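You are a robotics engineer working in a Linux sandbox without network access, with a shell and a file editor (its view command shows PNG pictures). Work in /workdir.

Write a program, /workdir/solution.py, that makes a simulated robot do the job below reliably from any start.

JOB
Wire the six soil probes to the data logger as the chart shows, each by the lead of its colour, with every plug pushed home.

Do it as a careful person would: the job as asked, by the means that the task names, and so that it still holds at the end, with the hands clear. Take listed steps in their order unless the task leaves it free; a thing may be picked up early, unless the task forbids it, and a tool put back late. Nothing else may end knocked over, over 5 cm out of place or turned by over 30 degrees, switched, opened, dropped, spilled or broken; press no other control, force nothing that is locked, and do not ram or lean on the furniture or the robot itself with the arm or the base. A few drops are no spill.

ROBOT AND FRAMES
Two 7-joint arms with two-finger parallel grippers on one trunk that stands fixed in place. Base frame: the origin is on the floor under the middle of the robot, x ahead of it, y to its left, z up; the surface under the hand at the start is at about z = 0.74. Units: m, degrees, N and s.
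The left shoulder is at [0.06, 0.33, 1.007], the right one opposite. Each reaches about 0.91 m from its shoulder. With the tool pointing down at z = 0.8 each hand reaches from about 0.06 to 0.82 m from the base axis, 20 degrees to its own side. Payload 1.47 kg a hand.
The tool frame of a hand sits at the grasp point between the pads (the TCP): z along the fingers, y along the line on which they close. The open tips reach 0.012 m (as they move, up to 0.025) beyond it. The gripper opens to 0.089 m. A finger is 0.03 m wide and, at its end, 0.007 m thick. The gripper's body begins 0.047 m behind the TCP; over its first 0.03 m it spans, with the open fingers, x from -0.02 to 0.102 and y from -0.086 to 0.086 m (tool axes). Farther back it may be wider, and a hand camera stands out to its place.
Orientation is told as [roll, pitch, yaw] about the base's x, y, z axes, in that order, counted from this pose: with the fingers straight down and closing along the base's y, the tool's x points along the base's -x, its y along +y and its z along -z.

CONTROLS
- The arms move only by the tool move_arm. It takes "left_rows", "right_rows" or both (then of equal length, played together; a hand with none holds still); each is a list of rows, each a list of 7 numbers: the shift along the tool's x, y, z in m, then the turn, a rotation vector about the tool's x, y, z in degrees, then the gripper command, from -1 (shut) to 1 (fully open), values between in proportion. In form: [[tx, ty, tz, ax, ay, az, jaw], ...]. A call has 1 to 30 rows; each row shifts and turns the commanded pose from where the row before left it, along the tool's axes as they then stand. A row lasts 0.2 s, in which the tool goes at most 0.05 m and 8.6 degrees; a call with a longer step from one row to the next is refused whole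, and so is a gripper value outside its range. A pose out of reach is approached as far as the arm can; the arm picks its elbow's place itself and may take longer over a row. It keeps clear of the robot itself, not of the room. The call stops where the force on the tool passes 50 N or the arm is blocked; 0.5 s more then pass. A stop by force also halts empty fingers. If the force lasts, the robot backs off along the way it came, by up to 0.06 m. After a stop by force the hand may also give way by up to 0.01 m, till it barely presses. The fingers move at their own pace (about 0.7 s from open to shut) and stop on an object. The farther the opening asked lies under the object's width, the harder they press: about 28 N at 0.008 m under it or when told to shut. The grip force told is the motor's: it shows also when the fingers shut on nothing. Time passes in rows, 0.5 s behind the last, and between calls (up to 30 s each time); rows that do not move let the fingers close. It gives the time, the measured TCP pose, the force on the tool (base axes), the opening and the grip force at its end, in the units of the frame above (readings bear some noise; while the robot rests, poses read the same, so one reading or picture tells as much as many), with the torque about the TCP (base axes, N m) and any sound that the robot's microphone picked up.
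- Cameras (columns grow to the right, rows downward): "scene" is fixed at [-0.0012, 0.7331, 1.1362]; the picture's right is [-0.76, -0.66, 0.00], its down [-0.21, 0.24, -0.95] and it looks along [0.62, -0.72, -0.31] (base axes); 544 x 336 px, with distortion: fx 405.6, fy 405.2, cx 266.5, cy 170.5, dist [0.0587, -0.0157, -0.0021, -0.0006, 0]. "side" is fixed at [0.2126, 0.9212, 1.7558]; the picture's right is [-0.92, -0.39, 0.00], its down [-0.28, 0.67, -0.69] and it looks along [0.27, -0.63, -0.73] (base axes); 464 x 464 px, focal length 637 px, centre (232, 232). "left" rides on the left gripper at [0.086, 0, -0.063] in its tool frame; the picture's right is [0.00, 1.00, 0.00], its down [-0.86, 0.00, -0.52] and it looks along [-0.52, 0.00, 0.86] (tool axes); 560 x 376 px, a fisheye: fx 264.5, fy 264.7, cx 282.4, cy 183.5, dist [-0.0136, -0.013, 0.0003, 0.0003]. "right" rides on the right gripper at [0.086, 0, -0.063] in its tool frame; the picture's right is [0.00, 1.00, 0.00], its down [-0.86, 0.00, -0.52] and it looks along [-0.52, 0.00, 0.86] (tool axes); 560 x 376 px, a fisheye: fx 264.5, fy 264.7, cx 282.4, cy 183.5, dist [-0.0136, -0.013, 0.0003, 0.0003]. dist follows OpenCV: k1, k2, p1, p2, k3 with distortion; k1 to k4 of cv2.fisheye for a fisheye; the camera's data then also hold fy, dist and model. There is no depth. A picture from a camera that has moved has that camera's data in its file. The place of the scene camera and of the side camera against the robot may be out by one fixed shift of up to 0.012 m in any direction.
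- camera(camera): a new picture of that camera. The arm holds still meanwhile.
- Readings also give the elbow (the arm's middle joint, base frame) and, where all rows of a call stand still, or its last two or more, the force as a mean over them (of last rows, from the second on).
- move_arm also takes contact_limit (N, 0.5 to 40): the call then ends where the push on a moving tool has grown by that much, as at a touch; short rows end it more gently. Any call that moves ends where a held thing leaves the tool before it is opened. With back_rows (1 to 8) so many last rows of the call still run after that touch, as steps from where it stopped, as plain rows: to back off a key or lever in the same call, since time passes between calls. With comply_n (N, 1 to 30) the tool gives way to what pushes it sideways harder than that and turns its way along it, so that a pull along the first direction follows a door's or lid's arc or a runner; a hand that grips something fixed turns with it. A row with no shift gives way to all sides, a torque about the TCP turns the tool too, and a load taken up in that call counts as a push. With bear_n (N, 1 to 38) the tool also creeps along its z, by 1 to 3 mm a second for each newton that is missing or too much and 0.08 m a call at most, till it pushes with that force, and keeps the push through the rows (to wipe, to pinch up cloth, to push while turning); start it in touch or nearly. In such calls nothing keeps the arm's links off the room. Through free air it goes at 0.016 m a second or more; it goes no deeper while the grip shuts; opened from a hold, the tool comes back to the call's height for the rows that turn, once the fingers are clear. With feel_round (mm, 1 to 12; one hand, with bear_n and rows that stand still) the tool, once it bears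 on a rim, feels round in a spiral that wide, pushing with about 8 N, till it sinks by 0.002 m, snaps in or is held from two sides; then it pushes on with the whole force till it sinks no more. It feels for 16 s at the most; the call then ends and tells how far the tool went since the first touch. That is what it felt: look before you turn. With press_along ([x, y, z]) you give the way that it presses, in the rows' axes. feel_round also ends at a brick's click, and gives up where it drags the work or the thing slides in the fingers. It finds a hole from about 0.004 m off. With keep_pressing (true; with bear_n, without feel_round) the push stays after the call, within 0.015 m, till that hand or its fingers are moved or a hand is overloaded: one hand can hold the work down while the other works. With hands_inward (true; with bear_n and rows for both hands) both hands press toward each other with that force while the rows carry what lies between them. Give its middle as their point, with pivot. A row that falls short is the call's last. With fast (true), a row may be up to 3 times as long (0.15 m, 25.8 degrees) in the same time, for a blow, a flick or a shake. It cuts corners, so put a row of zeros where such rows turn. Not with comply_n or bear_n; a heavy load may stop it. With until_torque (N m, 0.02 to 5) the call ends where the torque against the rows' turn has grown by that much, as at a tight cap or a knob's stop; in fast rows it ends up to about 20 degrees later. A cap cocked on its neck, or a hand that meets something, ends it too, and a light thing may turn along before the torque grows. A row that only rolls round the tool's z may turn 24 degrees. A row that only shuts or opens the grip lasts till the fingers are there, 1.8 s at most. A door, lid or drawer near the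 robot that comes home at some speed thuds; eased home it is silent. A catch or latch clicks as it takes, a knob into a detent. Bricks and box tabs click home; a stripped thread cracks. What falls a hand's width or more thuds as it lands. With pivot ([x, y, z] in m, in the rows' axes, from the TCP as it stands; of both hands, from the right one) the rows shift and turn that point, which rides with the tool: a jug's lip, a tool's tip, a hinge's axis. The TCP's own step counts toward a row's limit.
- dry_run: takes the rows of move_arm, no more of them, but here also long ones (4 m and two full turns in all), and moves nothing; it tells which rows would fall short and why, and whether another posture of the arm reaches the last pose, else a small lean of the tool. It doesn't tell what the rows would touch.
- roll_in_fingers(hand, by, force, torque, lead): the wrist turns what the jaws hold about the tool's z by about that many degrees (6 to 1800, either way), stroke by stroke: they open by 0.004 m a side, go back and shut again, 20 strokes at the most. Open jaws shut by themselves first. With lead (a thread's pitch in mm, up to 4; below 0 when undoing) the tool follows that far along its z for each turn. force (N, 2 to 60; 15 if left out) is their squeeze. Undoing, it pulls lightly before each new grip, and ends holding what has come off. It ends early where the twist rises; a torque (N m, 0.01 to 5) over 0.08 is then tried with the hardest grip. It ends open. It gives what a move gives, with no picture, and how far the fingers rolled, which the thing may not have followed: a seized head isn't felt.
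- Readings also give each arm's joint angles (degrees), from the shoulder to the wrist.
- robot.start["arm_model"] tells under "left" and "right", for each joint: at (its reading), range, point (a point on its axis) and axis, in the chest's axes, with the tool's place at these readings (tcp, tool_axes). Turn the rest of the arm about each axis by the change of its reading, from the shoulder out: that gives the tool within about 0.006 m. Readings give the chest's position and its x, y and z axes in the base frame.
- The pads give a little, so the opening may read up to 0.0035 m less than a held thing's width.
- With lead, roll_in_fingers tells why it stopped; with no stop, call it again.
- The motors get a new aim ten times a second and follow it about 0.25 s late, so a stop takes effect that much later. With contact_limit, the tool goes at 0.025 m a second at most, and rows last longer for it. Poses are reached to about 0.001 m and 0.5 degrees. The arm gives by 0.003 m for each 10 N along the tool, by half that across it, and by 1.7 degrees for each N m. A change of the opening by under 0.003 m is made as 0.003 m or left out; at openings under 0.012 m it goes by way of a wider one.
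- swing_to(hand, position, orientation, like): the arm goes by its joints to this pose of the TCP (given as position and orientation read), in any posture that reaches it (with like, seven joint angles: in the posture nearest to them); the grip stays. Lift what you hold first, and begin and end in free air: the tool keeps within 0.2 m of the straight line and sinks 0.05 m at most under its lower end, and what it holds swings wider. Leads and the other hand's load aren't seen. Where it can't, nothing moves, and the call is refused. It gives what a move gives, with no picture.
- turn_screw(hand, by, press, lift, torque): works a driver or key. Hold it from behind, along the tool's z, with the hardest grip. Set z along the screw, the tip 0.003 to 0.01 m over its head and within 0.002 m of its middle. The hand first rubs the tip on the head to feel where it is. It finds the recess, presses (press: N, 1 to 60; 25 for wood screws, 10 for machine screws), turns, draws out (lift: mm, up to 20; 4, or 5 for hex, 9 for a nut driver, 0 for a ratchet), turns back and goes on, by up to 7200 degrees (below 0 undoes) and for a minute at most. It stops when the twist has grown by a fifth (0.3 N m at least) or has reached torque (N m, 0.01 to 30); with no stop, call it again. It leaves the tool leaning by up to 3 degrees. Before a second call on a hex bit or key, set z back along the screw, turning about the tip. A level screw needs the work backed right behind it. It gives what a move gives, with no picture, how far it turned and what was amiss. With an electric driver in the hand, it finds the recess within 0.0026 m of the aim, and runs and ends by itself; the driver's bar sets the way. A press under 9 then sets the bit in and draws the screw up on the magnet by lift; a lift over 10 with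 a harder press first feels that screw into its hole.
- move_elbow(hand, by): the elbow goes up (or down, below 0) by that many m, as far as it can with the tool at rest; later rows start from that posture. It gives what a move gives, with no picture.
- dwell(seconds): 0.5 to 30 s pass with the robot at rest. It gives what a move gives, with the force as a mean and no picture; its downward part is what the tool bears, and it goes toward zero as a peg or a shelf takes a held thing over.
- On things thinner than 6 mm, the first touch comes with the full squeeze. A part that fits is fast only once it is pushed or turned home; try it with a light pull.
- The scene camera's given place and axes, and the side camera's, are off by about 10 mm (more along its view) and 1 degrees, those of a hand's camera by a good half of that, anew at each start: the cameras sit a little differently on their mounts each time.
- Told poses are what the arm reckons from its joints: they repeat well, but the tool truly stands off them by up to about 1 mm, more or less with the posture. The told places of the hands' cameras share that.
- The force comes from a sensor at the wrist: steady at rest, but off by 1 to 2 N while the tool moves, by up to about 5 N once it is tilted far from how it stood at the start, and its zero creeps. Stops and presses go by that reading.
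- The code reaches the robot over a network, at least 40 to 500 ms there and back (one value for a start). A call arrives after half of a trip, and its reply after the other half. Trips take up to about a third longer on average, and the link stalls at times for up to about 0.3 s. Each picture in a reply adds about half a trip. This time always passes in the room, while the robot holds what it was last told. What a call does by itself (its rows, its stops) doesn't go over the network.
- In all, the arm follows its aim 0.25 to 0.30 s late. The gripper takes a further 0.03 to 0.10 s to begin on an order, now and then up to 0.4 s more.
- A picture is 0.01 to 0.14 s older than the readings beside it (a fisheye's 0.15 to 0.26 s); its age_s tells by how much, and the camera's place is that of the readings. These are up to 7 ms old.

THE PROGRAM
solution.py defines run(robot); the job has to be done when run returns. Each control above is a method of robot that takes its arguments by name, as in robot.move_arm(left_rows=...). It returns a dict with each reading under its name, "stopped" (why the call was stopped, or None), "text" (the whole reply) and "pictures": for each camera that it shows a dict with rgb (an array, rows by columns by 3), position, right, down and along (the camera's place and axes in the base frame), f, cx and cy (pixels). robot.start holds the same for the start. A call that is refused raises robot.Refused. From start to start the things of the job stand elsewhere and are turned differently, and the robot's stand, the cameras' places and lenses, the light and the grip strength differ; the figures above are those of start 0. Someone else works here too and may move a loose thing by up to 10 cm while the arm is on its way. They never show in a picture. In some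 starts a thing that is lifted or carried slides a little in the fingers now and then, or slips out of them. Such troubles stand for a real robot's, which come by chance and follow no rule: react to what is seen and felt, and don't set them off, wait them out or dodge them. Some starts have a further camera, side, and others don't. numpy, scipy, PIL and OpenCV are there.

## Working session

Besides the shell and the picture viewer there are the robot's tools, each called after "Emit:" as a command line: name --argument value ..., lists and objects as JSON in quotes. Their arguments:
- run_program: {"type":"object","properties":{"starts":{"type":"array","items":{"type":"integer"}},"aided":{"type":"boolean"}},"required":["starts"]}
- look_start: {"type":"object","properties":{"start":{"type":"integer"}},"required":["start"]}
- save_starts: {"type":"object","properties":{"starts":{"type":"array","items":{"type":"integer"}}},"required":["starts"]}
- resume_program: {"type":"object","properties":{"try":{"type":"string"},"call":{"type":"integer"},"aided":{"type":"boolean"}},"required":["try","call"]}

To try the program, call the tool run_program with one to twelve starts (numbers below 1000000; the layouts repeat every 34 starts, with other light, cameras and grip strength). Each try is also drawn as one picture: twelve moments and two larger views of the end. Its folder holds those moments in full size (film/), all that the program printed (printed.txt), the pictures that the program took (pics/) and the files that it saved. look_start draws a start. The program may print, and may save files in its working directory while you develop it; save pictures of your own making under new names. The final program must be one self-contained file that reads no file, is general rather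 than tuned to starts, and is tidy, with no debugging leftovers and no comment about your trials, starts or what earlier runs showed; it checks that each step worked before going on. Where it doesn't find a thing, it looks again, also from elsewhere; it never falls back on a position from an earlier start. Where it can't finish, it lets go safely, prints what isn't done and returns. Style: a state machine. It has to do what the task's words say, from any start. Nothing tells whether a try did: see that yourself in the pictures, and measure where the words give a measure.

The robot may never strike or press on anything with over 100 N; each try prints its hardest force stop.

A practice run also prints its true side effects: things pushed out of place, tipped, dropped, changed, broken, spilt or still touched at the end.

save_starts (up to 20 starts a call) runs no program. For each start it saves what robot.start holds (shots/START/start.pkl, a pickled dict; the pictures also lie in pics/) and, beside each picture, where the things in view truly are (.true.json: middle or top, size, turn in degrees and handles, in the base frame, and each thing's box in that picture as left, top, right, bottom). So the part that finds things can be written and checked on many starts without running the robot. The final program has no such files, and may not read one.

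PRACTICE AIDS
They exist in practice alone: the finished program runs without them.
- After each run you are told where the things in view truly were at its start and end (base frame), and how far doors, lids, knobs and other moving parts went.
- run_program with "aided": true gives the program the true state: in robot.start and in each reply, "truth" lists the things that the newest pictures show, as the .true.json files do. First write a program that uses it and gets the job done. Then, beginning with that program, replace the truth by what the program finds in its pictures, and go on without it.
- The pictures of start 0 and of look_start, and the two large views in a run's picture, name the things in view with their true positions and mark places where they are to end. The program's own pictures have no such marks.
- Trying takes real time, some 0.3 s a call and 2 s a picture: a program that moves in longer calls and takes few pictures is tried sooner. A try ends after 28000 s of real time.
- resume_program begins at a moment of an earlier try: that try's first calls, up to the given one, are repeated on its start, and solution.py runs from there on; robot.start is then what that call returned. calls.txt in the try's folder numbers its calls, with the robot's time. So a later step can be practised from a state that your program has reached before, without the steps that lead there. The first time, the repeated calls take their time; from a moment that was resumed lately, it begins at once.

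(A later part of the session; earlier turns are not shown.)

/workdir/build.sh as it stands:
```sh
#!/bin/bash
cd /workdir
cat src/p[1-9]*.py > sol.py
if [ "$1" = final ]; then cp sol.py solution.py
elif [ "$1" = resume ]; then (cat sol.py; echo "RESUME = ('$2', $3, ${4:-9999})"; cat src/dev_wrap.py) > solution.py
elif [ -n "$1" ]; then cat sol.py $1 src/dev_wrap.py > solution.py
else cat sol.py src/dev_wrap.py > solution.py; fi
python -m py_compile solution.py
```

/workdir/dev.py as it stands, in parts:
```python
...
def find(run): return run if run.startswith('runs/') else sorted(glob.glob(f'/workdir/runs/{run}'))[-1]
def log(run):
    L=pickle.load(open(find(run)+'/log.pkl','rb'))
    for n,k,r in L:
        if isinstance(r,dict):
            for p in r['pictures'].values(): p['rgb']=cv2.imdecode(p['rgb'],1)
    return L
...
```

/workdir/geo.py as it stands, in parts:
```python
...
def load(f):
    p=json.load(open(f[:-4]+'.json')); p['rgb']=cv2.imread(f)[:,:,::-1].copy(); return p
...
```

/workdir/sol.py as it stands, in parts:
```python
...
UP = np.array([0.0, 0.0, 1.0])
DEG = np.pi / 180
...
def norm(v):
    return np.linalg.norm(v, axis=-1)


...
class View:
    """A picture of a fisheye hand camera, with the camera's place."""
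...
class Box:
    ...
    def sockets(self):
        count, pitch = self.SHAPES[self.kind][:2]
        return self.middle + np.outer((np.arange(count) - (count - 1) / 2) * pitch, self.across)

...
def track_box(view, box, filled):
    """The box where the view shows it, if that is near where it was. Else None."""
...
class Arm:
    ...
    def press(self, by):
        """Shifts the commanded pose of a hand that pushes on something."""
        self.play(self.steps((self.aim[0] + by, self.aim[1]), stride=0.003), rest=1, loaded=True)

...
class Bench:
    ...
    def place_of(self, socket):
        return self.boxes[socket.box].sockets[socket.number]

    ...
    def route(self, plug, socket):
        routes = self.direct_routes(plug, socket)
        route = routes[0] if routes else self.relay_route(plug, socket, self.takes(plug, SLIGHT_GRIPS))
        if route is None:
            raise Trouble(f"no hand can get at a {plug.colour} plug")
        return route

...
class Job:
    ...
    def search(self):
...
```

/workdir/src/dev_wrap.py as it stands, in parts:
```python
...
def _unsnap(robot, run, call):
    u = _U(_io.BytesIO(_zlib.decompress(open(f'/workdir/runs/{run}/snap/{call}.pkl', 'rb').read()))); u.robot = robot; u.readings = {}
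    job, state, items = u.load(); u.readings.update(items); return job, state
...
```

```bash
cd /workdir && cat src/p6_plan.py; cat lg.sh show.py; ls runs | tail -20
```

```text
# ---------------------------------------------------------------- what is where, and what to do next

GRIP_GAP = 0.022
CARRY_HEIGHT = 0.09
CATCH_TRAVEL = 0.005  # the last part of the way into a socket, which takes a firm push
FINGER_DEPTH = 0.0245
FINGER_HALF_WIDTH = 0.015
FINGER_TIPS = np.array([[x, y, FINGER_DEPTH] for x in np.linspace(-0.016, 0.016, 9) for y in (-0.018, -0.011, 0.011, 0.018)])
GRIPPER_SECTIONS = np.array([  # tool z, least and greatest x, half width
    [0.0245, -0.016, 0.016, 0.018], [0.011, -0.016, 0.016, 0.025], [-0.018, -0.016, 0.016, 0.027],
    [-0.032, -0.014, 0.014, 0.044], [-0.043, -0.007, 0.007, 0.062], [-0.05, -0.007, 0.007, 0.062],
    [-0.045, -0.024, 0.024, 0.048], [-0.065, -0.026, 0.026, 0.053], [-0.085, -0.028, 0.028, 0.05],
    [-0.105, -0.03, 0.03, 0.049], [-0.085, -0.055, -0.03, 0.018], [-0.05, 0.075, 0.108, 0.016]])
GRIPPER_HULL = np.array([[x, y, z] for z, low, high, half in GRIPPER_SECTIONS
                         for x in np.linspace(low, high, 3) for y in np.linspace(-half, half, 5)])
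# Grips: lean and roll in degrees, and how many millimetres the barrel's middle lies ahead of the pads' middle.
# A firm grip lets the barrel's front stand out, so that it can be pushed home.
FIRM_GRIPS = [(5, 0, 7), (5, 7, 7), (5, -7, 7), (9, 0, 7), (5, 12, 7), (5, -12, 7), (12, 0, 7)]
SLIGHT_GRIPS = [(0, roll, ahead) for roll in (0, 7, -7, 12, -12, 16, -16, 20, -20, 25, -25)
                for ahead in (7, -5, 18, -16, 23)]
SOCKET_ROLLS = (0, 7, -7, 14, -14)


def hand_frame(axes):
    """The tool's axes named like the base's: x toward the held plug's pin, z up."""
    return axes @ FINGERS_DOWN


def parking(side, middle):
    """Where the hand of this side waits while the other one works round the middle."""
    return np.array([0.33, np.clip(middle[1] + 0.4 * side, -0.38, 0.56), 0.97])


@dataclass
class Route:
    """A way to take a plug into a socket or, with a spot, to a better place on the table."""
    arm: Arm
    posture: Posture
    plug: Plug
    grip: tuple
    socket: Socket
    cost: float
    roll: float = 0.0
    spot: Plug = None


class Bench:
    """The boxes, the sockets and the loose plugs as last seen, and the routes that they allow."""

    def __init__(self, arms, boxes, sockets):
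        self.arms, self.boxes, self.sockets = arms, boxes, sockets
        self.table_z = np.mean([box.middle[2] for box in boxes]) - SOCKET_HEIGHT
        self.loose = {colour: [] for colour in HUES}
        self.setbacks = dict.fromkeys(HUES, 0)
        self.points = table_grid(boxes)
        self.room = np.zeros(self.points.shape[:2])
        self.front = boxes[LOGGER].middle[0]  # the table reaches at least this far toward the robot
        self.stance = None  # the arm at work and its posture

    def place_of(self, socket):
        return self.boxes[socket.box].sockets[socket.number]

    def seated(self, socket):
        """The plug as it stands when it is home in the socket."""
        box = self.boxes[socket.box]
        return Plug(socket.colour, self.place_of(socket) - BARREL_HALF * box.inward, box.yaw)

    def resting(self, plug):
        """A loose plug as it can lie: flat on the table, unless it was clearly seen to lie on something."""
        rise = plug.rise if abs(plug.rise) > 4 * DEG else 0.0
        lowest = self.table_z + BARREL_RADIUS + BARREL_HALF * abs(np.sin(rise))
        return replace(plug, middle=at_height(plug.middle, max(plug.middle[2], lowest)), rise=rise)

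    def empty(self, colour):
        return [socket for socket in self.sockets if socket.colour == colour and not socket.done]

    def filled(self, box):
        return [socket.number for socket in self.sockets if socket.box == box and socket.done]

    def box_distance(self, points):
        return np.min([box.distance(points) for box in self.boxes], 0)

    def update(self, view):
        """Notes the plugs and the free room that the view shows. Returns the plugs."""
        points, visible = self.points, open_table(view, self.points, self.boxes)
        rays = unit(points - view.place)
        for socket in self.sockets:
            if socket.done:
                visible &= sum(self.seated(socket).outline(view.place, rays, 0.001)) < 0.1
        maps = {name: image * visible for name, image in colour_maps(view, points, MAP_STEP).items()}
        found = [plug for colour in HUES if self.empty(colour) for plug in find_plugs(maps, points, MAP_STEP, colour)]
        for colour, plugs in self.loose.items():
            plugs = [replace(plug, score=0.98 * plug.score) for plug in plugs]
            self.loose[colour] = distinct(plugs + [plug for plug in found if plug.colour == colour])[:2]
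        bare = visible & (sum(maps.values()) < 0.6) & (np.log(view.sample(points).max(2) + 6) > view.grey.max() - 1)
        for plug in found:
            bare &= norm(points - plug.tip) > 0.003
        bare = cv2.morphologyEx(bare.astype(np.uint8), cv2.MORPH_CLOSE, np.ones((2, 2), np.uint8))
        self.room = cv2.distanceTransform(bare, cv2.DIST_L2, 3) * MAP_STEP
        return found

    def forget(self, plug):
        self.loose[plug.colour] = [other for other in self.loose[plug.colour]
                                   if norm(other.middle - plug.middle) > 0.0125]

    def grip_pose(self, plug, grip):
        """The pose round a lying plug in which the fingers just touch the table."""
        lean, roll, ahead = grip
        axes = attitude(plug.yaw, lean * DEG, roll * DEG)
        line = plug.middle + ahead / 1000 * axes[:, 0]
        return line + axes[:, 2] * (self.table_z - (FINGER_TIPS @ axes[2]).min() - line[2]) / axes[2, 2], axes

    def socket_pose(self, socket, held, roll, depth):
        """The pose that puts the tip of a held plug this deep into the socket."""
        box = self.boxes[socket.box]
        axes = attitude(box.yaw, -held.rise, roll)
        return self.place_of(socket) + depth * box.inward - hand_frame(axes) @ held.tip, axes

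    def push_pose(self, socket, roll):
        """The pose with the fingers round the boot of a plug that is in its socket up to the catch."""
        box = self.boxes[socket.box]
        axes = attitude(box.yaw, 0, roll)
        back = CATCH_TRAVEL + 2 * BARREL_HALF + 0.002 + FINGER_HALF_WIDTH
        return self.place_of(socket) - back * box.inward - 0.013 * axes[:, 2], axes

    def clearance(self, place, axes):
        """How far the gripper stays from the boxes and from the plugs in them."""
        hull = place + GRIPPER_HULL @ axes.T
        return min([self.box_distance(hull).min()]
                   + [self.seated(socket).distance(hull).min() - 0.002 for socket in self.sockets if socket.done])

    def finger_room(self, plug, place, axes):
        """How far the fingers stay from the other loose plugs when they come down round this one."""
        tips = place + FINGER_TIPS @ axes.T
        tips[:, 2] = plug.middle[2]
        return min([other.distance(tips).min() for plugs in self.loose.values() for other in plugs
                    if 0.01 < norm(other.middle - plug.middle) < 0.07 and other.score > 0.6], default=1.0)

    def last_joint(self, arm, posture, place, axes):
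        """The last joint's angle at a pose, or None where the arm can't well get there."""
        angle, stretch, elbow = arm.model.solve(place, axes, posture.swivel)
        middle = self.boxes[LOGGER].middle
        apart = min(norm((point - parking(-arm.side, middle))[:2]) for point in (place, place + 0.08 * axes[:, 0]))
        if 0.24 < stretch < 0.627 and -158 * DEG < angle < 165 * DEG and apart > 0.19 and elbow[1] > middle[1] - 0.42:
            return angle
        return None

    def link(self, arm, posture, start, goal):
        """The whole turns that the arm needs between two poses, or None where it can't join them."""
        joints = [self.last_joint(arm, posture, *pose) for pose in (start, goal)]
        return None if None in joints else arm.model.whole_turns(start, joints[0], goal, joints[1])

    def takes(self, plug, grips, least_room=-1.0):
        """The ways to take hold of a plug, the cheapest first: cost, arm, posture, grip and pose."""
        takes = []
        for grip in grips:
            pose = self.grip_pose(plug, grip)
            room = self.finger_room(plug, *pose)
            if room > least_room and self.clearance(*pose) > 0.004:
                cost = 0.002 * (grip[0] + abs(grip[1]) + abs(grip[2] - 7)) + 20 * max(0, 0.002 - room)
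                takes += [(cost + 0.008 * ((arm, posture) != self.stance), arm, posture, grip, pose)
                          for arm in self.arms.values() for posture in (ELBOW_UP[arm.hand], ELBOW_IN)
                          if self.last_joint(arm, posture, *pose) is not None]
        return sorted(takes, key=lambda take: take[0])

    def direct_routes(self, plug, socket):
        """The routes that take the plug straight to the socket, the cheapest first."""
        routes = []
        for cost, arm, posture, grip, pose in self.takes(plug, FIRM_GRIPS, 0.0005):
            held = plug.seen_from(pose[0], hand_frame(pose[1]))
            for roll in np.radians(SOCKET_ROLLS):
                home = self.socket_pose(socket, held, roll, PIN_LENGTH + 0.008)
                if self.link(arm, posture, pose, home) == 0:
                    strain = max(0, abs(self.last_joint(arm, posture, *home)) / DEG - 145)
                    routes.append(Route(arm, posture, plug, grip, socket, cost + 0.15 * abs(roll) + strain / 1000, roll))
                    break
        return sorted(routes, key=lambda route: route.cost)

    def relay_route(self, plug, socket, takes):
        """A route by one of the takes to a free spot from which the plug can go straight to the socket."""
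        points, room = self.points[::16, ::16].reshape(-1, 3), self.room[::16, ::16].ravel()
        usable = (self.box_distance(points) > 0.085) & (points[:, 0] > self.front) & (room > 0.008)
        for other in self.sockets:
            if other.colour == plug.colour and other.done:
                usable &= norm(points - self.place_of(other)) < 0.42
        spots = [(norm(point - plug.middle) + 0.04 * abs(turn) + 8 * max(0, 0.032 - free),
                  replace(plug, middle=point, yaw=wrap(plug.yaw + turn), rise=0.0))
                 for point, free in zip(points[usable], room[usable]) for turn in np.arange(-150, 151, 30) * DEG]
        for effort, spot in sorted(spots, key=lambda entry: entry[0])[:500]:
            for cost, arm, posture, grip, pose in takes[:4]:
                if self.link(arm, posture, pose, self.grip_pose(spot, grip)) == 0:
                    if self.direct_routes(spot, socket):
                        return Route(arm, posture, plug, grip, socket, cost + effort, spot=spot)
                    break
        return None

    def route(self, plug, socket):
        routes = self.direct_routes(plug, socket)
        route = routes[0] if routes else self.relay_route(plug, socket, self.takes(plug, SLIGHT_GRIPS))
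        if route is None:
            raise Trouble(f"no hand can get at a {plug.colour} plug")
        return route

    def carry_path(self, start, goal):
        """Poses that take a held plug from one pose to another, low over the table and round the boxes."""
        angles = attitude_angles(start[1])
        turn = wrap(attitude_angles(goal[1]) - angles)
        poses = [(start[0] + 0.03 * UP, start[1])]
        for share in np.linspace(0, 1, 7):
            place = at_height(start[0] + share * (goal[0] - start[0]), self.table_z + CARRY_HEIGHT)
            axes = attitude(*(angles + share * turn))
            while self.box_distance(place) < 0.085 or self.clearance(place, axes) < 0.01:
                place = place - 0.005 * self.boxes[LOGGER].inward
            poses.append((place, axes))
        return poses + [goal]

    def hindrance(self, plug, socket):
        """How much a lead in this socket would be in the way of picking up the other plugs."""
        box = self.boxes[socket.box]
        offsets = [other.middle - self.place_of(socket) for plugs in self.loose.values()
                   for other in plugs if other is not plug and self.empty(other.colour)]
        return sum(ramp(abs(offset @ box.across), 0.05, 0.025) * ramp(-offset @ box.inward, 0.16, 0.06)
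                   for offset in offsets)

    def next_move(self):
        """The plug and the socket to go for next: first what lies near the boxes and free of other leads."""
        moves = []
        for colour, plugs in self.loose.items():
            sockets = self.empty(colour)
            plugs = plugs[:len(sockets)]
            effort = [[min([route.cost for route in self.direct_routes(plug, socket)], default=0.15)
                       for socket in sockets] for plug in plugs]
            for i, j in np.ndindex(len(plugs), len(sockets)):
                plug, socket = plugs[i], sockets[j]
                regret = effort[i][j] + effort[1 - i][1 - j] - effort[i][1 - j] - effort[1 - i][j] if len(plugs) > 1 else 0
                moves.append((min(self.box_distance(plug.middle), 0.16) + max(regret, 0) + 0.03 * len(sockets)
                              + 0.15 * self.hindrance(plug, socket) + 0.5 * plug.crowding + 0.03 * self.setbacks[colour]
                              + 0.05 * norm(self.place_of(socket) - plug.middle), plug, socket))
        return min(moves, key=lambda move: move[0])[1:] if moves else None


#!/bin/bash
# lg.sh RUN from to : compact log
awk -v a=$2 -v b=$3 '/^  #/{n=substr($1,2)+0} n>=a&&n<=b' runs/$1*/out.txt | sed -E 's/q \[([^]]*), (-?[0-9]+)\]/q7 \2/; s/stopped in row ([0-9]+) \((left|right) hand\): the force on the tool ch[a-z ]*/STOP\1/; s/move_ //; s/, / /g' | cut -c1-${4:-170}
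import sys
from dev import *
run=sys.argv[1]; ns=[int(a) for a in sys.argv[2].split(',')]; crop=eval(sys.argv[3]) if len(sys.argv)>3 else None; sc=float(sys.argv[4]) if len(sys.argv)>4 else 1
V={v.n:v for v in views(run)}
ims=[V[n].rgb if not crop else V[n].rgb[crop[1]:crop[3],crop[0]:crop[2]] for n in ns]
ims=[label(cv2.resize(i[::-1,::-1],None,fx=sc,fy=sc,interpolation=cv2.INTER_CUBIC),n) for i,n in zip(ims,ns)]
save(ims,max(1,min(len(ims),1200//ims[0].shape[1])))
012_start9
013_start29
013_start32
013_start33
014_start25
014_start29
014_start36
015_start0
016_start36
017_start36
018_start36
019_start36
020_start36
021_start36
022_start0
022_start25
022_start29
022_start36
023_start29
024_start36
```

```bash
cd /workdir && cut -c1-260 runs/023_start29/out.txt; echo; cut -c1-260 runs/024_start36/out.txt
```

```text
 == REGRIP  (cpu 1)
  #1 move_ l 1 [0.5533, 0.268, 0.807] [-0.8, -2.8, -1.6] q [77, 64, -83, 119, 72, 70, 141] F [-0.3, 0.0, -0.3] gap 0.0216 t 159.4 
  #2 move_ l 3 [0.5321, 0.2682, 0.7973] [0.0, -0.3, -1.7] q [79, 64, -83, 121, 70, 71, 141] F [0.1, -0.1, -0.2] gap 0.0216 t 161.5 
  #3 move_ l 1 [0.5323, 0.268, 0.7973] [0.0, -0.3, -1.7] q [79, 64, -83, 121, 70, 71, 141] F [0.3, -0.4, -0.2] gap 0.0076 t 162.6 
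  #4 camera left
 == PUSH  (cpu 1)
  #5 move_ l 3 [0.532, 0.2685, 0.7956] [0.0, -0.2, -1.7] q [79, 64, -82, 121, 70, 71, 141] F [-6.9, -0.7, 4.0] gap 0.0076 t 164.2 
  #6 move_ l 3 [0.5327, 0.2687, 0.7948] [-0.1, 0.2, -1.6] q [78, 64, -82, 121, 70, 71, 141] F [-15.2, -0.5, 8.0] gap 0.0076 t 165.5 
  #7 move_ l 2 [0.5353, 0.2697, 0.7949] [0.0, 0.3, -1.5] q [78, 64, -82, 120, 70, 71, 141] F [-14.5, 0.9, 6.4] gap 0.0076 t 166.6 
  #8 move_ l 2 [0.5373, 0.2699, 0.7949] [0.0, 0.3, -1.4] q [77, 64, -82, 120, 70, 71, 142] F [-15.5, 1.9, 6.5] gap 0.0076 t 167.7 
  #9 move_ l 2 [0.5404, 0.2705, 0.7948] [0.0, 0.3, -1.4] q [77, 64, -82, 119, 70, 71, 142] F [-14.4, 1.9, 6.5] gap 0.0076 t 168.8 
  #10 move_ l 2 [0.5425, 0.2711, 0.7951] [0.1, 0.3, -1.4] q [76, 64, -82, 118, 70, 71, 142] F [-13.6, 2.2, 4.7] gap 0.0076 t 170.0 
  #11 move_ l 2 [0.5487, 0.2714, 0.7951] [0.1, -0.1, -1.5] q [75, 64, -81, 118, 70, 71, 142] F [-7.4, 2.5, 4.3] gap 0.0076 t 171.1 
PUSH: the yellow plug doesn't go home
  #12 camera left
 == RECOVER  (cpu 1)
  #13 move_ l 1 [0.5487, 0.2714, 0.7953] [0.1, 0.0, -1.5] q [75, 64, -81, 118, 70, 71, 142] F [0.0, 0.1, -0.2] gap 0.022 t 172.9 
  #14 move_ l 4 [0.5502, 0.269, 0.9294] [0.1, -0.1, -1.5] q [79, 57, -96, 111, 57, 83, 147] F [-0.2, -0.3, 0.1] gap 0.022 t 174.4 
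  #15 camera left
  #16 camera left
[0.5787 0.1547 0.7842] -1.629826166920842

 == REGRIP  (cpu 1)
  #1 move_ r 1 [0.6303, -0.2837, 0.8045] [-0.3, -11.2, -2.5] q [68, 66, -78, 109, 77, 62, 144] F [0.0, -0.9, -0.2] gap 0.0216 t 177.3 
  #2 move_ r 4 [0.6103, -0.2844, 0.7978] [0.0, -0.1, -0.8] q [63, 65, -77, 103, 68, 72, 147] F [-0.3, -0.2, 0.5] gap 0.0216 t 179.4 
  #3 move_ r 1 [0.6102, -0.2846, 0.7977] [0.0, -0.1, -0.8] q [63, 65, -77, 103, 68, 72, 147] F [-0.3, -0.3, 0.6] gap 0.0075 t 180.6 
  #4 camera right
 == PUSH  (cpu 1)
  #5 move_ r 3 [0.6102, -0.2844, 0.7964] [0.0, 0.0, -0.8] q [63, 65, -76, 103, 68, 72, 147] F [-7.3, 0.1, 3.8] gap 0.0075 t 182.5 
  #6 move_ r 3 [0.6114, -0.2852, 0.7949] [0.1, 0.3, -0.8] q [62, 65, -76, 103, 68, 73, 147] F [-15.7, 0.4, 6.7] gap 0.0075 t 184.0 
  #7 move_ r 2 [0.6136, -0.2863, 0.7947] [0.0, 0.4, -0.9] q [62, 65, -76, 102, 68, 73, 147] F [-16.2, -0.4, 6.8] gap 0.0075 t 185.2 
  #8 move_ r 2 [0.6157, -0.2866, 0.7945] [-0.1, 0.4, -1.0] q [61, 66, -76, 102, 68, 73, 147] F [-17.7, -1.4, 6.8] gap 0.0075 t 186.5 
  #9 move_ r 2 [0.6185, -0.2874, 0.7946] [-0.1, 0.4, -1.0] q [60, 66, -76, 101, 67, 73, 147] F [-17.0, -1.1, 6.3] gap 0.0075 t 187.7 
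  #10 move_ r 2 [0.6237, -0.2885, 0.7951] [-0.2, 0.1, -1.0] q [60, 66, -76, 100, 68, 73, 148] F [-9.1, -2.9, 4.5] gap 0.0075 t 189.0 
PUSH: the purple plug doesn't go home
  #11 camera right
 == RECOVER  (cpu 1)
  #12 move_ r 1 [0.6236, -0.2884, 0.7955] [-0.2, 0.0, -1.0] q [60, 66, -76, 100, 67, 73, 148] F [-0.3, 0.2, 0.3] gap 0.0219 t 191.2 
  #13 move_ r 4 [0.6269, -0.286, 0.9287] [-0.2, 0.0, -0.6] q [61, 57, -86, 92, 57, 85, 152] F [-0.3, 0.0, 0.2] gap 0.0219 t 192.8 
  #14 camera right
  #15 camera right
[ 0.6612 -0.2136  0.785 ] -0.6815291483976624
```

```bash
cd /workdir && python show.py 023_start29 4,12,15 "(130,40,430,340)" 1.3 && cp v/a.png v/b.png && python show.py 024_start36 4,11,14 "(130,40,430,340)" 1.3 && python -c "
import cv2,numpy as np
a=cv2.imread('v/b.png');b=cv2.imread('v/a.png');cv2.imwrite('v/a.png',np.vstack([a,b]))"; cat dev.py
```

```text
import pickle, numpy as np, cv2, json, glob, time
from sol import *
np.set_printoptions(precision=4,suppress=True,linewidth=200)
def find(run): return run if run.startswith('runs/') else sorted(glob.glob(f'/workdir/runs/{run}'))[-1]
def log(run):
    L=pickle.load(open(find(run)+'/log.pkl','rb'))
    for n,k,r in L:
        if isinstance(r,dict):
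            for p in r['pictures'].values(): p['rgb']=cv2.imdecode(p['rgb'],1)
    return L
def views(run):
    out=[]; last=None
    for i,(n,k,r) in enumerate(log(run)):
        if n=='camera' and k['camera'] in HANDS:
            h=k['camera']; v=View(r['pictures'][h],h,np.zeros(6)); v.n=i; v.last=last; out.append(v)
        elif isinstance(r,dict) and 'left_position' in r: last=r
    return out
def save(ims,cols,f='v/a.png',scale=1):
    ims=[np.clip(i,0,255).astype(np.uint8) for i in ims]; ims=[np.dstack([i]*3) if i.ndim==2 else i for i in ims]
    h=max(i.shape[0] for i in ims); w=max(i.shape[1] for i in ims); M=np.zeros((-(-len(ims)//cols)*(h+2),cols*(w+2),3),np.uint8)
    for k,i in enumerate(ims):
        r,c=divmod(k,cols); M[r*(h+2):r*(h+2)+i.shape[0],c*(w+2):c*(w+2)+i.shape[1]]=i
    cv2.imwrite('/workdir/'+f,cv2.resize(M[:,:,::-1],None,fx=scale,fy=scale,interpolation=cv2.INTER_CUBIC if scale>=1 else cv2.INTER_AREA))
def label(im,t):
    im=np.ascontiguousarray(np.clip(im,0,255).astype(np.uint8)); im=np.dstack([im]*3) if im.ndim==2 else im
    cv2.putText(im,str(t),(2,11),0,0.4,(0,255,255),1); return im
```

View /workdir/v/a.png

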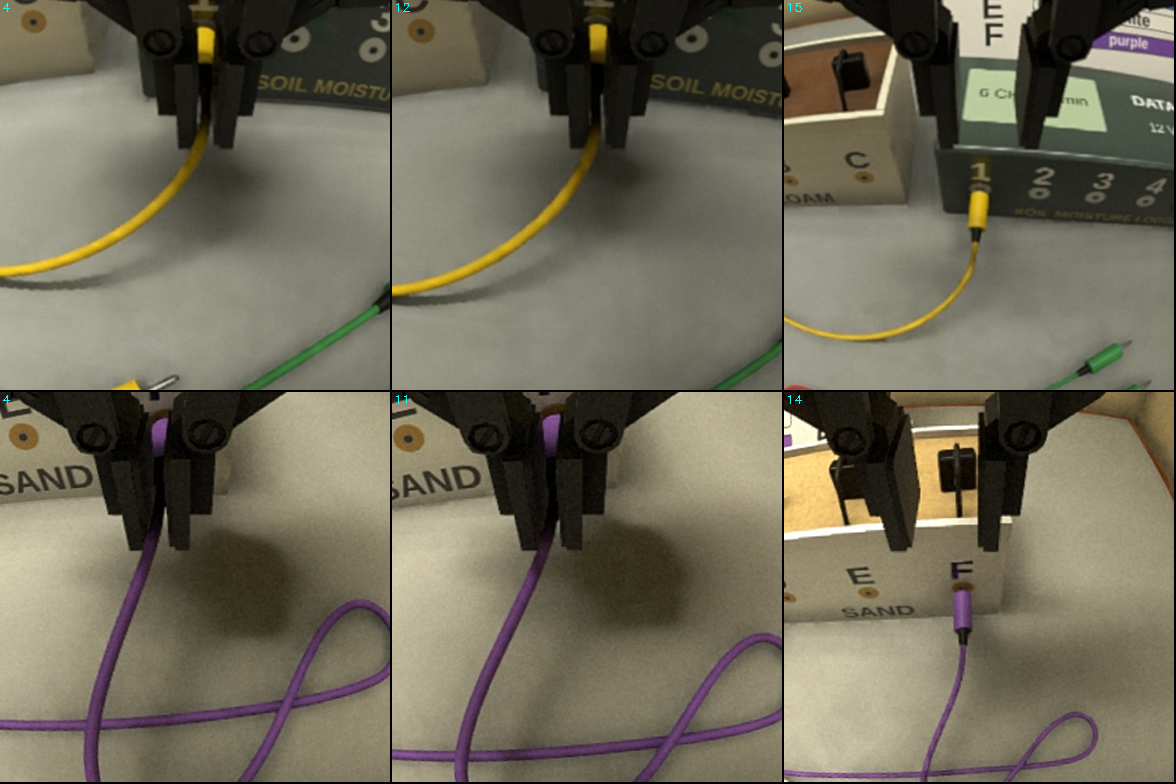

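```bash
cd /workdir
cat > t20.py <<'E'
import sys,re
from dev import *
for run in sys.argv[1:]:
    L=log(run); lines=open(find(run)+'/out.txt').read().split('\n')
    # state of each call
    st=None; S={}
    for l in lines:
        if l.startswith(' == '): st=l.split()[1]; 
        if l.startswith(' == GRIP'): what=' '.join(l.split()[2:3])+' '+re.search(r'> \S+ \S+',l).group(0)
        m=re.match(r'  #(\d+)',l)
        if m: S[int(m.group(1))]=(st,what if 'what' in dir() else '')
    prev=None
    for i,(n,k,r) in enumerate(L):
        if i in S and S[i][0] in('FEEL','PUSH') and n=='move_arm':
            h='left' if 'left_rows' in k else 'right'
            P=np.array(r[h+'_position']);F=np.array(r[h+'_contact_force']);M=np.array(r[h+'_wrist_torque'])
            if prev!='in': 
                print(run,i,S[i][1],'grip',r[h+'_finger_force']); P0,F0,M0=P,F,M; prev='in'; continue
            f=F-F0; m=M-M0+np.cross([-0.030,0,0.017],f)
            print('    ',np.round((P-P0)*1000,1),np.round(f,1),np.round(m,3),'SNAP' if 'snap' in r['text'] else '')
        elif i in S and S[i][0] not in('FEEL','PUSH'): prev=None
E
python t20.py 022_start0 022_start25 022_start29 022_start36
```

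```text
022_start0 52 purple > 2.2 right grip 27.6
     [14.3 -3.1  1.6] [-0.6  0.2  0.1] [-0.043 -0.047 -0.016] 
     [14.2 -3.   1.5] [-2.2  0.5  3.2] [-0.048 -0.041 -0.025] 
     [16.1 -3.2  0.6] [-13.3   2.3   8.2] [-0.039  0.05  -0.069] 
     [20.  -3.7  0.3] [-8.2  1.5  5. ] [-0.056  0.031 -0.055] SNAP
022_start0 77 yellow > 0.1 left grip 27.5
     [13.4  4.4  0.3] [-1.6 -0.1  0.7] [-0.058 -0.066 -0.007] 
     [13.3  4.4  0.2] [-2.6 -0.6  3.8] [-0.01  -0.05   0.018] 
     [14.5  5.1 -0.4] [-12.4  -4.2   8.2] [0.011 0.035 0.126] 
     [15.3  5.3 -0.5] [-17.9  -6.2   8.5] [0.025 0.051 0.196] 
     [17.5  6.2 -1.1] [-16.2  -6.5   6.7] [0.041 0.126 0.185] 
     [19.3  6.7 -1.2] [-17.7  -5.8   6.1] [0.019 0.152 0.184] SNAP
022_start0 102 purple > 1.4 left grip 27.9
     [13.2 -0.9  0.7] [-1.6 -0.7  0. ] [ 0.032 -0.067  0.011] 
     [13.1 -0.9  0.6] [-2.9  0.5  2.5] [ 0.012 -0.064  0.005] 
     [14.5 -1.3 -0.1] [-13.3   4.3   7.7] [ 0.017 -0.035  0.001] 
     [15.2 -1.4 -0.3] [-15.3   3.7   8. ] [-0.003 -0.01  -0.001] 
     [17.4 -1.3 -0.7] [-15.3   2.2   6.1] [0.083 0.063 0.014] 
     [19.9 -1.2 -0.6] [-15.2   1.5   6. ] [0.045 0.022 0.005] SNAP
022_start0 128 yellow > 1.0 left grip 27.6
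     [14.  -1.2  0.9] [-0.9  0.3 -0.5] [-0.065 -0.06  -0.029] 
     [13.9 -1.2  0.8] [-2.1  0.   2.9] [-0.04  -0.049 -0.02 ] 
     [15.6 -1.3 -0.3] [-14.   -0.1   7.2] [-0.008 -0.012 -0.007] 
     [18.3 -1.4 -0.8] [-12.2   0.7   6.4] [-0.052  0.045 -0.021] 
     [20.4 -1.1 -0.8] [-13.4  -0.1   5.9] [-0.048  0.019 -0.017] SNAP
022_start0 163 blue > 2.0 left grip 27.6
     [13.9 -2.9  0.8] [-1.1  0.1  0.3] [ 0.028 -0.02  -0.013] 
     [13.8 -2.9  0.7] [-2.5  1.1  2.3] [0.041 0.006 0.007] 
     [14.2 -3.4 -0.3] [-15.    8.7   7.5] [ 0.062  0.11  -0.111] 
     [15.3 -3.3 -0.8] [-16.3   7.4   7.1] [ 0.074  0.176 -0.082] 
     [16.8 -3.2 -0.9] [-16.7   7.    7.1] [ 0.061  0.159 -0.12 ] 
     [19.7 -2.9 -0.7] [-16.4   7.6   5.9] [ 0.021  0.228 -0.218] 
     [22.4 -3.  -0.8] [-17.6   6.9   7.5] [ 0.073  0.206 -0.257] 
     [27.7 -2.9 -0.4] [-8.8  2.4  4.2] [ 0.049  0.216 -0.302] 
022_start0 211 blue > 2.0 left grip 27.3
     [16.8 -4.6  1.4] [-1.7  0.3 -0.5] [-0.025 -0.064 -0.039] 
     [16.7 -4.7  1.3] [-3.1  1.3  2.7] [-0.002 -0.032 -0.029] 
     [19.5 -5.2 -0.7] [-7.2  3.5  4. ] [ 0.011  0.098 -0.055] 
     [22.2 -5.5 -1. ] [-7.8  4.7  4.6] [-0.05   0.135 -0.131] 
     [24.8 -5.5 -0.7] [-8.5  4.3  6.3] [-0.043  0.144 -0.159] 
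     [26.5 -5.7 -0.8] [-9.7  3.6  6. ] [-0.021  0.095 -0.178] 
     [29.7 -5.4 -0.8] [-10.    4.    6.5] [-0.008  0.125 -0.27 ] 
022_start0 240 green > 0.2 left grip 27.8
     [12.7  4.8  1.6] [-1.3  0.2 -0.7] [-0.023  0.037  0.014] 
     [12.6  4.8  1.4] [-3.   0.1  2.4] [-0.012 -0.019  0.017] 
     [13.7  4.9  0. ] [-13.6  -2.8   8. ] [0.048 0.069 0.084] 
     [14.8  5.1 -0.6] [-15.5  -3.9   6.9] [-0.004  0.124  0.117] 
     [16.5  5.3 -1.2] [-15.8  -4.8   7. ] [-0.038  0.151  0.144] 
     [18.4  5.9 -1.5] [-14.7  -6.    5.4] [-0.028  0.152  0.18 ] 
     [20.9  5.7 -1.8] [-13.8  -6.    4.7] [-0.078  0.236  0.26 ] 
     [23.   5.9 -1.9] [-15.9  -6.3   7.1] [-0.053  0.263  0.299] 
     [28.4  7.4 -2.4] [-8.4 -5.6  4. ] [-0.205  0.217  0.378] 
022_start0 271 green > 0.2 left grip 27.7
     [20.1  5.   1.9] [-0.6 -0.5 -0.5] [-0.012 -0.005  0.005] 
     [20.   4.9  1.8] [-2.7 -0.1  2.9] [0.022 0.031 0.033] 
     [23.2  5.2  1.2] [-8.4 -1.9  6.5] [0.092 0.072 0.107] 
     [25.4  5.4  0.9] [-7.6 -2.9  5.5] [ 0.069 -0.014  0.087] 
     [27.8  6.   0.7] [-8.9 -3.1  6.8] [ 0.073 -0.067  0.103] 
     [30.2  6.4  0.6] [-8.8 -3.8  6.1] [ 0.045 -0.007  0.114] 
     [32.5  6.8  0.2] [-8.1 -4.6  5.9] [0.118 0.019 0.138] 
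022_start25 68 white > 2.1 right grip 27.9
     [12.5 -3.   0.7] [-1.7  0.2 -0.1] [-0.023 -0.042 -0.016] 
     [12.4 -3.   0.5] [-3.6  0.5  4.7] [-0.019 -0.03  -0.015] 
     [13.5 -3.4  0.7] [-14.5   2.    8.4] [-0.044 -0.005 -0.08 ] 
     [14.6 -3.5  0.5] [-16.4   3.1   7.8] [-0.023  0.005 -0.093] 
     [19.2 -4.6 -0.1] [-10.    1.9   5.2] [-0.062  0.016 -0.077] SNAP
022_start25 94 green > 0.2 left grip 27.4
     [11.6  0.5  1. ] [-0.2 -0.4  0. ] [-0.043  0.027 -0.018] 
     [11.6  0.4  0.8] [-2.6 -0.4  3.5] [-0.013 -0.029 -0.008] 
     [13.   0.4 -0.5] [-13.   -0.6   7.7] [0.02  0.07  0.058] 
     [14.   0.6 -1.5] [-16.2  -1.4   7.2] [-0.036  0.161  0.042] 
     [15.6  0.3 -1.8] [-15.9  -3.    6.1] [0.051 0.233 0.09 ] 
     [17.9  0.4 -2.2] [-16.6  -3.3   5.9] [-0.044  0.195  0.179] 
     [20.6 -0.2 -2.4] [-17.4  -3.7   5.5] [-0.017  0.139  0.271] 
     [23.9 -0.3 -2.9] [-14.2  -4.3   4.9] [-0.047  0.256  0.329] 
022_start25 138 green > 0.2 left grip 27.8
022_start25 175 purple > 2.2 right grip 28.2
     [11.9 -3.1  0.7] [-0.7  0.5 -0.6] [0.001 0.01  0.005] 
     [11.8 -3.   0.6] [-2.6  0.9  3.3] [-0.035 -0.025 -0.007] 
     [13.4 -3.2 -0.6] [-11.5   2.2   7.2] [-0.037  0.07  -0.066] 
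     [13.8 -3.2 -1. ] [-16.    2.4   7.7] [-0.031  0.109 -0.092] 
     [15.6 -4.1 -1.6] [-15.7   3.3   5.7] [-0.016  0.124 -0.099] 
     [18.  -5.2 -2.2] [-16.4   2.2   5.7] [ 0.003  0.192 -0.026] 
     [20.3 -6.4 -2.9] [-15.2   1.3   4.2] [-0.022  0.178  0.051] 
     [22.3 -7.3 -2.9] [-17.6   2.1   6.9] [-0.036  0.238  0.097] 
     [24.9 -8.4 -3.6] [-17.9   1.8   6.5] [-0.011  0.201  0.136] 
022_start29 69 yellow > 1.0 left grip 24.0
     [13.  -0.1  2.2] [-2.2 -1.1 -0.9] [ 0.029 -0.014  0.003] 
     [12.9 -0.1  2.1] [-3.5 -0.9  3.1] [ 0.015  0.003 -0.003] 
     [14.2 -0.3  0.6] [-13.1  -0.5   7.3] [ 0.028  0.086 -0.005] 
     [15.8 -0.4  0.2] [-14.5   0.3   5.7] [ 0.015  0.114 -0.019] 
     [18.7  0.3 -0.5] [-14.3   0.7   6. ] [ 0.028  0.147 -0.061] 
     [20.9  1.  -0.9] [-14.4   2.    5.2] [ 0.056  0.201 -0.12 ] 
     [23.3  1.3 -0.7] [-14.8   2.5   5.2] [ 0.027  0.184 -0.175] 
     [25.5  1.6 -1.4] [-15.7   2.    6.9] [ 0.076  0.21  -0.25 ] 
022_start29 98 yellow > 1.0 left grip 23.5
     [11.8 -2.3  1.7] [-1.   0.   0.4] [ 0.03   0.005 -0.01 ] 
     [11.7 -2.2  1.6] [-2.6 -0.3  4. ] [-0.005 -0.014 -0.031] 
     [13.6 -2.3  0.6] [-11.8  -0.8   7.9] [ 0.004 -0.014 -0.036] 
     [14.1 -2.2  0.2] [-16.1  -0.3   9. ] [ 0.035  0.076 -0.031] 
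     [17.1 -2.1 -0.7] [-13.4   1.8   5. ] [ 0.019  0.132 -0.044] 
     [18.8 -1.8 -0.8] [-14.5   2.2   5.3] [ 0.003  0.142 -0.116] 
     [24.3 -1.5 -1.2] [-6.3  2.9  2.1] [ 0.061  0.166 -0.227] 
022_start29 126 yellow > 1.0 left grip 23.9
     [27.8 -1.8 -1.3] [-1.2  0.1  0.2] [-0.032 -0.044 -0.003] 
     [27.7 -1.8 -2.6] [-2.  -0.1  3.4] [-0.028  0.078  0.003] 
     [30.  -1.4 -2.5] [-8.6  0.9  6.6] [-0.085  0.022 -0.067] 
     [32.7 -1.4 -2.6] [-7.9  1.5  6.2] [-0.126  0.022 -0.065] 
     [35.7 -0.9 -2.3] [-7.7  1.3  5.6] [-0.082 -0.003 -0.059] 
     [37.8 -0.6 -2.6] [-9.   1.6  7.6] [-0.117  0.075 -0.078] 
     [40.6 -0.6 -2.5] [-7.9  1.3  5.5] [-0.082 -0.039 -0.079] 
022_start29 164 white > 2.1 left grip 24.3
     [13.8 -2.5  1. ] [-1.4 -0.5 -0.2] [-0.022  0.03  -0.005] 
     [13.7 -2.5  0.9] [-2.5  1.2  2.8] [-0.01   0.031 -0.016] 
     [14.4 -3.   0.4] [-11.4   5.9   7.4] [-0.01   0.048 -0.057] 
     [15.3 -2.9 -0.6] [-13.6   6.1   8.1] [-0.004  0.082 -0.053] 
     [15.8 -3.  -1. ] [-16.8   7.6   8.2] [ 0.001  0.17  -0.068] 
     [16.2 -3.3 -1.2] [-19.7   6.9   7.9] [ 0.013  0.232 -0.037] 
     [16.6 -3.3 -1.3] [-21.6   6.5   7.2] [ 0.009  0.249 -0.055] 
     [19.7 -3.7 -2.3] [-19.5   4.3   4.5] [0.017 0.294 0.011] 
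     [21.9 -4.  -2.3] [-20.2   4.5   5.7] [-0.007  0.298 -0.045] 
     [32.  -3.3 -2.4] [-5.8 -0.9  0.1] [ 0.025  0.294 -0.093] 
022_start36 68 purple > 2.2 right grip 27.8
     [12.3 -0.8  1.6] [-0.9  0.  -0.3] [-0.02  -0.054  0.01 ] 
     [12.2 -0.8  1.5] [-1.8  0.1  2.7] [ 0.008 -0.03   0.007] 
     [12.6 -0.7  1.6] [-17.1   1.5  10.4] [-0.036 -0.059 -0.025] 
     [14.3 -1.   1.5] [-18.    0.4   8.3] [-0.047 -0.117 -0.002] 
     [17.3 -2.   0.8] [-15.2  -0.2   6. ] [-0.057 -0.058  0.026] 
     [18.9 -2.5  0.4] [-16.8   0.    6.9] [-0.09  -0.039  0.05 ] 
     [21.2 -3.4  0. ] [-18.2  -1.4   5.9] [-0.076 -0.092  0.182] 
     [23.3 -3.8 -0.1] [-18.3  -1.3   6.5] [-0.048  0.084  0.269] 
     [28.8 -4.1 -0.4] [-9.6 -3.1  3.3] [0.053 0.106 0.503] 
022_start36 113 purple > 2.2 right grip 27.9
     [17.  -0.5 -0.2] [-0.6  0.  -0.5] [-0.03   0.015  0.02 ] 
     [16.9 -0.5 -0.4] [-2.2  0.2  3.1] [-0.013  0.066  0.014] 
     [19.6 -1.6 -1.2] [-9.2  0.   6.7] [-0.01   0.115  0.04 ] 
     [22.6 -2.1 -1.7] [-8.2 -0.3  5.9] [-0.005  0.128  0.079] 
     [24.1 -2.3 -1.8] [-10.   -0.8   6.8] [-0.006  0.054  0.124] 
     [27.2 -2.9 -2. ] [-10.4  -1.8   5.9] [-0.009  0.09   0.204] 
     [29.9 -3.7 -2.4] [-8.8 -1.1  6.7] [-0.041  0.201  0.253] 
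```

```bash
cd /workdir && ls runs/023_start29 runs/023_start29/pics | head -30; cat runs/023_start29/printed.txt | cut -c1-300; python - <<'E'
import json,glob
f=sorted(glob.glob('shots/29/pics/*side*.true.json')+glob.glob('shots/29/pics/*scene*.true.json'))
print(f)
d=json.load(open(f[0]))
print(json.dumps(d)[:3500])
E
```

```text
runs/023_start29:
calls.txt
film
film.png
log.pkl
out.txt
pics
printed.txt
snap
solution.py

runs/023_start29/pics:
095_left.json
095_left.png
104_left.json
104_left.png
107_left.json
107_left.png
108_left.json
108_left.png
PUSH: the yellow plug doesn't go home
[0.5787 0.1547 0.7842] -1.629826166920842
 0 not done 17 calls 22 s
['shots/29/pics/000_scene.true.json', 'shots/29/pics/000_side.true.json']
{"time_s": 0.0, "things": [{"name": "probe lead", "centre": [0.387, 0.315, 0.744], "corners": [[0.443, 0.423, 0.742], [0.415, 0.432, 0.742], [0.326, 0.191, 0.746], [0.366, 0.179, 0.746]], "top_z": 0.747, "box": [202, 234, 312, 303]}, {"name": "probe plug", "centre": [0.321, 0.168, 0.746], "size": [0.013, 0.013, 0.052], "yaw": 4.0, "tilt": 90, "foot_top_z": [0.74, 0.753], "box": [310, 231, 323, 242]}, {"name": "probe plug", "centre": [0.361, 0.156, 0.746], "size": [0.013, 0.013, 0.052], "yaw": 19.0, "tilt": 90, "foot_top_z": [0.74, 0.753], "box": [293, 225, 307, 237]}, {"name": "probe lead", "centre": [0.466, 0.474, 0.743], "corners": [[0.49, 0.594, 0.742], [0.461, 0.596, 0.742], [0.436, 0.341, 0.747], [0.473, 0.338, 0.746]], "top_z": 0.748, "box": [122, 262, 230, 342]}, {"name": "probe plug", "centre": [0.433, 0.317, 0.747], "size": [0.013, 0.013, 0.052], "yaw": -45.0, "tilt": 88, "foot_top_z": [0.739, 0.754], "box": [229, 255, 245, 269]}, {"name": "probe plug", "centre": [0.471, 0.314, 0.746], "size": [0.013, 0.013, 0.052], "yaw": 132.0, "tilt":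 90, "foot_top_z": [0.74, 0.753], "box": [212, 249, 228, 264]}, {"name": "probe lead", "centre": [0.38, 0.313, 0.744], "corners": [[0.46, 0.199, 0.746], [0.335, 0.428, 0.744], [0.311, 0.415, 0.742], [0.424, 0.186, 0.746]], "top_z": 0.746, "box": [249, 230, 284, 316]}, {"name": "probe plug", "centre": [0.433, 0.164, 0.746], "size": [0.013, 0.013, 0.052], "yaw": -158.0, "tilt": 90, "foot_top_z": [0.739, 0.754], "box": [266, 219, 271, 233]}, {"name": "probe plug", "centre": [0.469, 0.177, 0.746], "size": [0.013, 0.013, 0.052], "yaw": -158.0, "tilt": 90, "foot_top_z": [0.739, 0.754], "box": [248, 219, 254, 232]}, {"name": "probe lead", "centre": [0.377, -0.094, 0.743], "corners": [[0.398, -0.213, 0.742], [0.376, 0.036, 0.746], [0.343, 0.044, 0.746], [0.368, -0.214, 0.742]], "top_z": 0.746, "box": [311, 171, 340, 210]}, {"name": "probe plug", "centre": [0.337, 0.068, 0.746], "size": [0.013, 0.013, 0.052], "yaw": -172.0, "tilt": 90, "foot_top_z": [0.74, 0.753], "box": [320, 210, 325, 221]}, {"name": "probe plug", "centre": [0.375, 0.06, 0.746], "size": [0.013, 0.013, 0.052], "yaw": 6.0, "tilt": 90, "foot_top_z": [0.74, 0.753], "box": [304, 206, 312, 216]}, {"name": "probe lead", "centre": [0.446, -0.118, 0.742], "corners": [[0.468, -0.237, 0.742], [0.457, 0.019, 0.746], [0.42, 0.017, 0.746], [0.438, -0.239, 0.742]], "top_z": 0.746, "box": [281, 166, 319, 200]}, {"name": "probe plug", "centre": [0.419, 0.041, 0.746], "size": [0.013, 0.013, 0.052], "yaw": 127.0, "tilt": 90, "foot_top_z": [0.74, 0.753], "box": [289, 199, 297, 209]}, {"name": "probe plug", "centre": [0.456, 0.043, 0.746], "size": [0.013, 0.013, 0.052], "yaw": 25.0, "tilt": 90, "foot_top_z": [0.74, 0.753], "box": [274, 197, 283, 206]}, {"name": "probe lead", "centre": [0.52, -0.099, 0.742], "corners": [[0.545, 0.036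, 0.746], [0.507, 0.038, 0.746], [0.5, -0.219, 0.742], [0.529, -0.22, 0.742]], "top_z": 0.746, "box": [247, 165, 298, 197]}]}
```

```bash
cd /workdir && python - <<'E'
import json,glob,collections
c=collections.Counter()
for f in glob.glob('shots/*/pics/*.true.json'):
    for t in json.load(open(f))['things']: c[t['name']]+=1
print(c)
E
cat > x1.py <<'E'


def run(robot):
    job, state = _unsnap(robot, '022_start29', 70)
    arm, b = job.arm, job.bench; s = job.route.socket; box0 = b.boxes[s.box]
    P0 = arm.place; F0 = job.unloaded
    def report(tag):
        pic = robot.camera(camera=arm.hand)
        v = View(pic['pictures'][arm.hand], arm.hand, arm.mount, arm.grey)
        f = track_box(v, b.boxes[s.box], [s.number])
        if f: b.boxes[s.box] = f
        so = b.place_of(s)
        T = [t['centre'] for t in pic.get('truth', []) if t['name'] == 'probe plug' and norm(np.array(t['centre']) - so) < 0.04]
        print(' R', tag, 'tool', np.round((arm.place - P0) * 1000, 1), 'F', np.round(arm.force - F0, 1), 'socket', np.round((so - box0.sockets[s.number]) * 1000, 1) if f else None, 'yaw', round(b.boxes[s.box].yaw / DEG, 2), 'plug', T, arm.heard)
    report('start')
    for k in range(16):
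        load = arm.force - F0
        ease = np.clip(load @ box0.across / 3000, -0.001, 0.001) * box0.across + np.clip(load[2] / 2500, -0.001, 0.001) * UP
        arm.press(0.0015 * box0.inward + ease)
        report(k)
        if 'snap' in arm.heard: break
    for k in range(5):
        arm.press(0.0015 * box0.inward); report('after')
E
./build.sh x1.py
```

```text
Counter({'probe plug': 1600, 'probe lead': 960})
```

Emit:
resume_program --try "022_start29" --call 70 --aided true

```text
start 29: the program ran to its end; ended at 189 s after 43 calls; force stops 0; side effects: yellow lead b is still touched; picture: runs/025_start29/film.png
truly, at the start (base frame, m): probe lead middle [0.387, 0.315, 0.744]; probe plug middle [0.321, 0.168, 0.746], turned 4.0 degrees; probe plug middle [0.361, 0.156, 0.746], turned 19.0 degrees; probe lead middle [0.466, 0.474, 0.743]; probe plug middle [0.433, 0.317, 0.747], turned -45.0 degrees; probe plug middle [0.471, 0.314, 0.746], turned 132.0 degrees; probe lead middle [0.38, 0.313, 0.744]; probe plug middle [0.433, 0.164, 0.746], turned -158.0 degrees; probe plug middle [0.469, 0.177, 0.746], turned -158.0 degrees; probe lead middle [0.377, -0.094, 0.743]; probe plug middle [0.337, 0.068, 0.746], turned -172.0 degrees; probe plug middle [0.375, 0.06, 0.746], turned 6.0 degrees; probe lead middle [0.446, -0.118, 0.742]; probe plug middle [0.419, 0.041, 0.746], turned 127.0 degrees; probe plug middle [0.456, 0.043, 0.746], turned 25.0 degrees; probe lead middle [0.52, -0.099, 0.742]
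truly, at the end (base frame, m): probe lead middle [0.387, 0.315, 0.744]; probe plug middle [0.321, 0.168, 0.746], turned 36.0 degrees; probe plug middle [0.361, 0.156, 0.746], turned -5.0 degrees; probe lead middle [0.471, 0.406, 0.75]; probe plug middle [0.428, 0.303, 0.747], turned -8.0 degrees; probe plug middle [0.591, 0.273, 0.785], turned 91.0 degrees; probe lead middle [0.38, 0.313, 0.744]; probe plug middle [0.433, 0.164, 0.746], turned -158.0 degrees; probe plug middle [0.469, 0.177, 0.746], turned -158.0 degrees; probe lead middle [0.377, -0.094, 0.743]; probe plug middle [0.337, 0.068, 0.746], turned -172.0 degrees; probe plug middle [0.375, 0.06, 0.746], turned 6.0 degrees; probe lead middle [0.446, -0.118, 0.742]; probe plug middle [0.419, 0.041, 0.746], turned 127.0 degrees; probe plug middle [0.456, 0.043, 0.746], turned 25.0 degrees; probe lead middle [0.521, -0.098, 0.743]
 0 not done 44 calls 37 s
```

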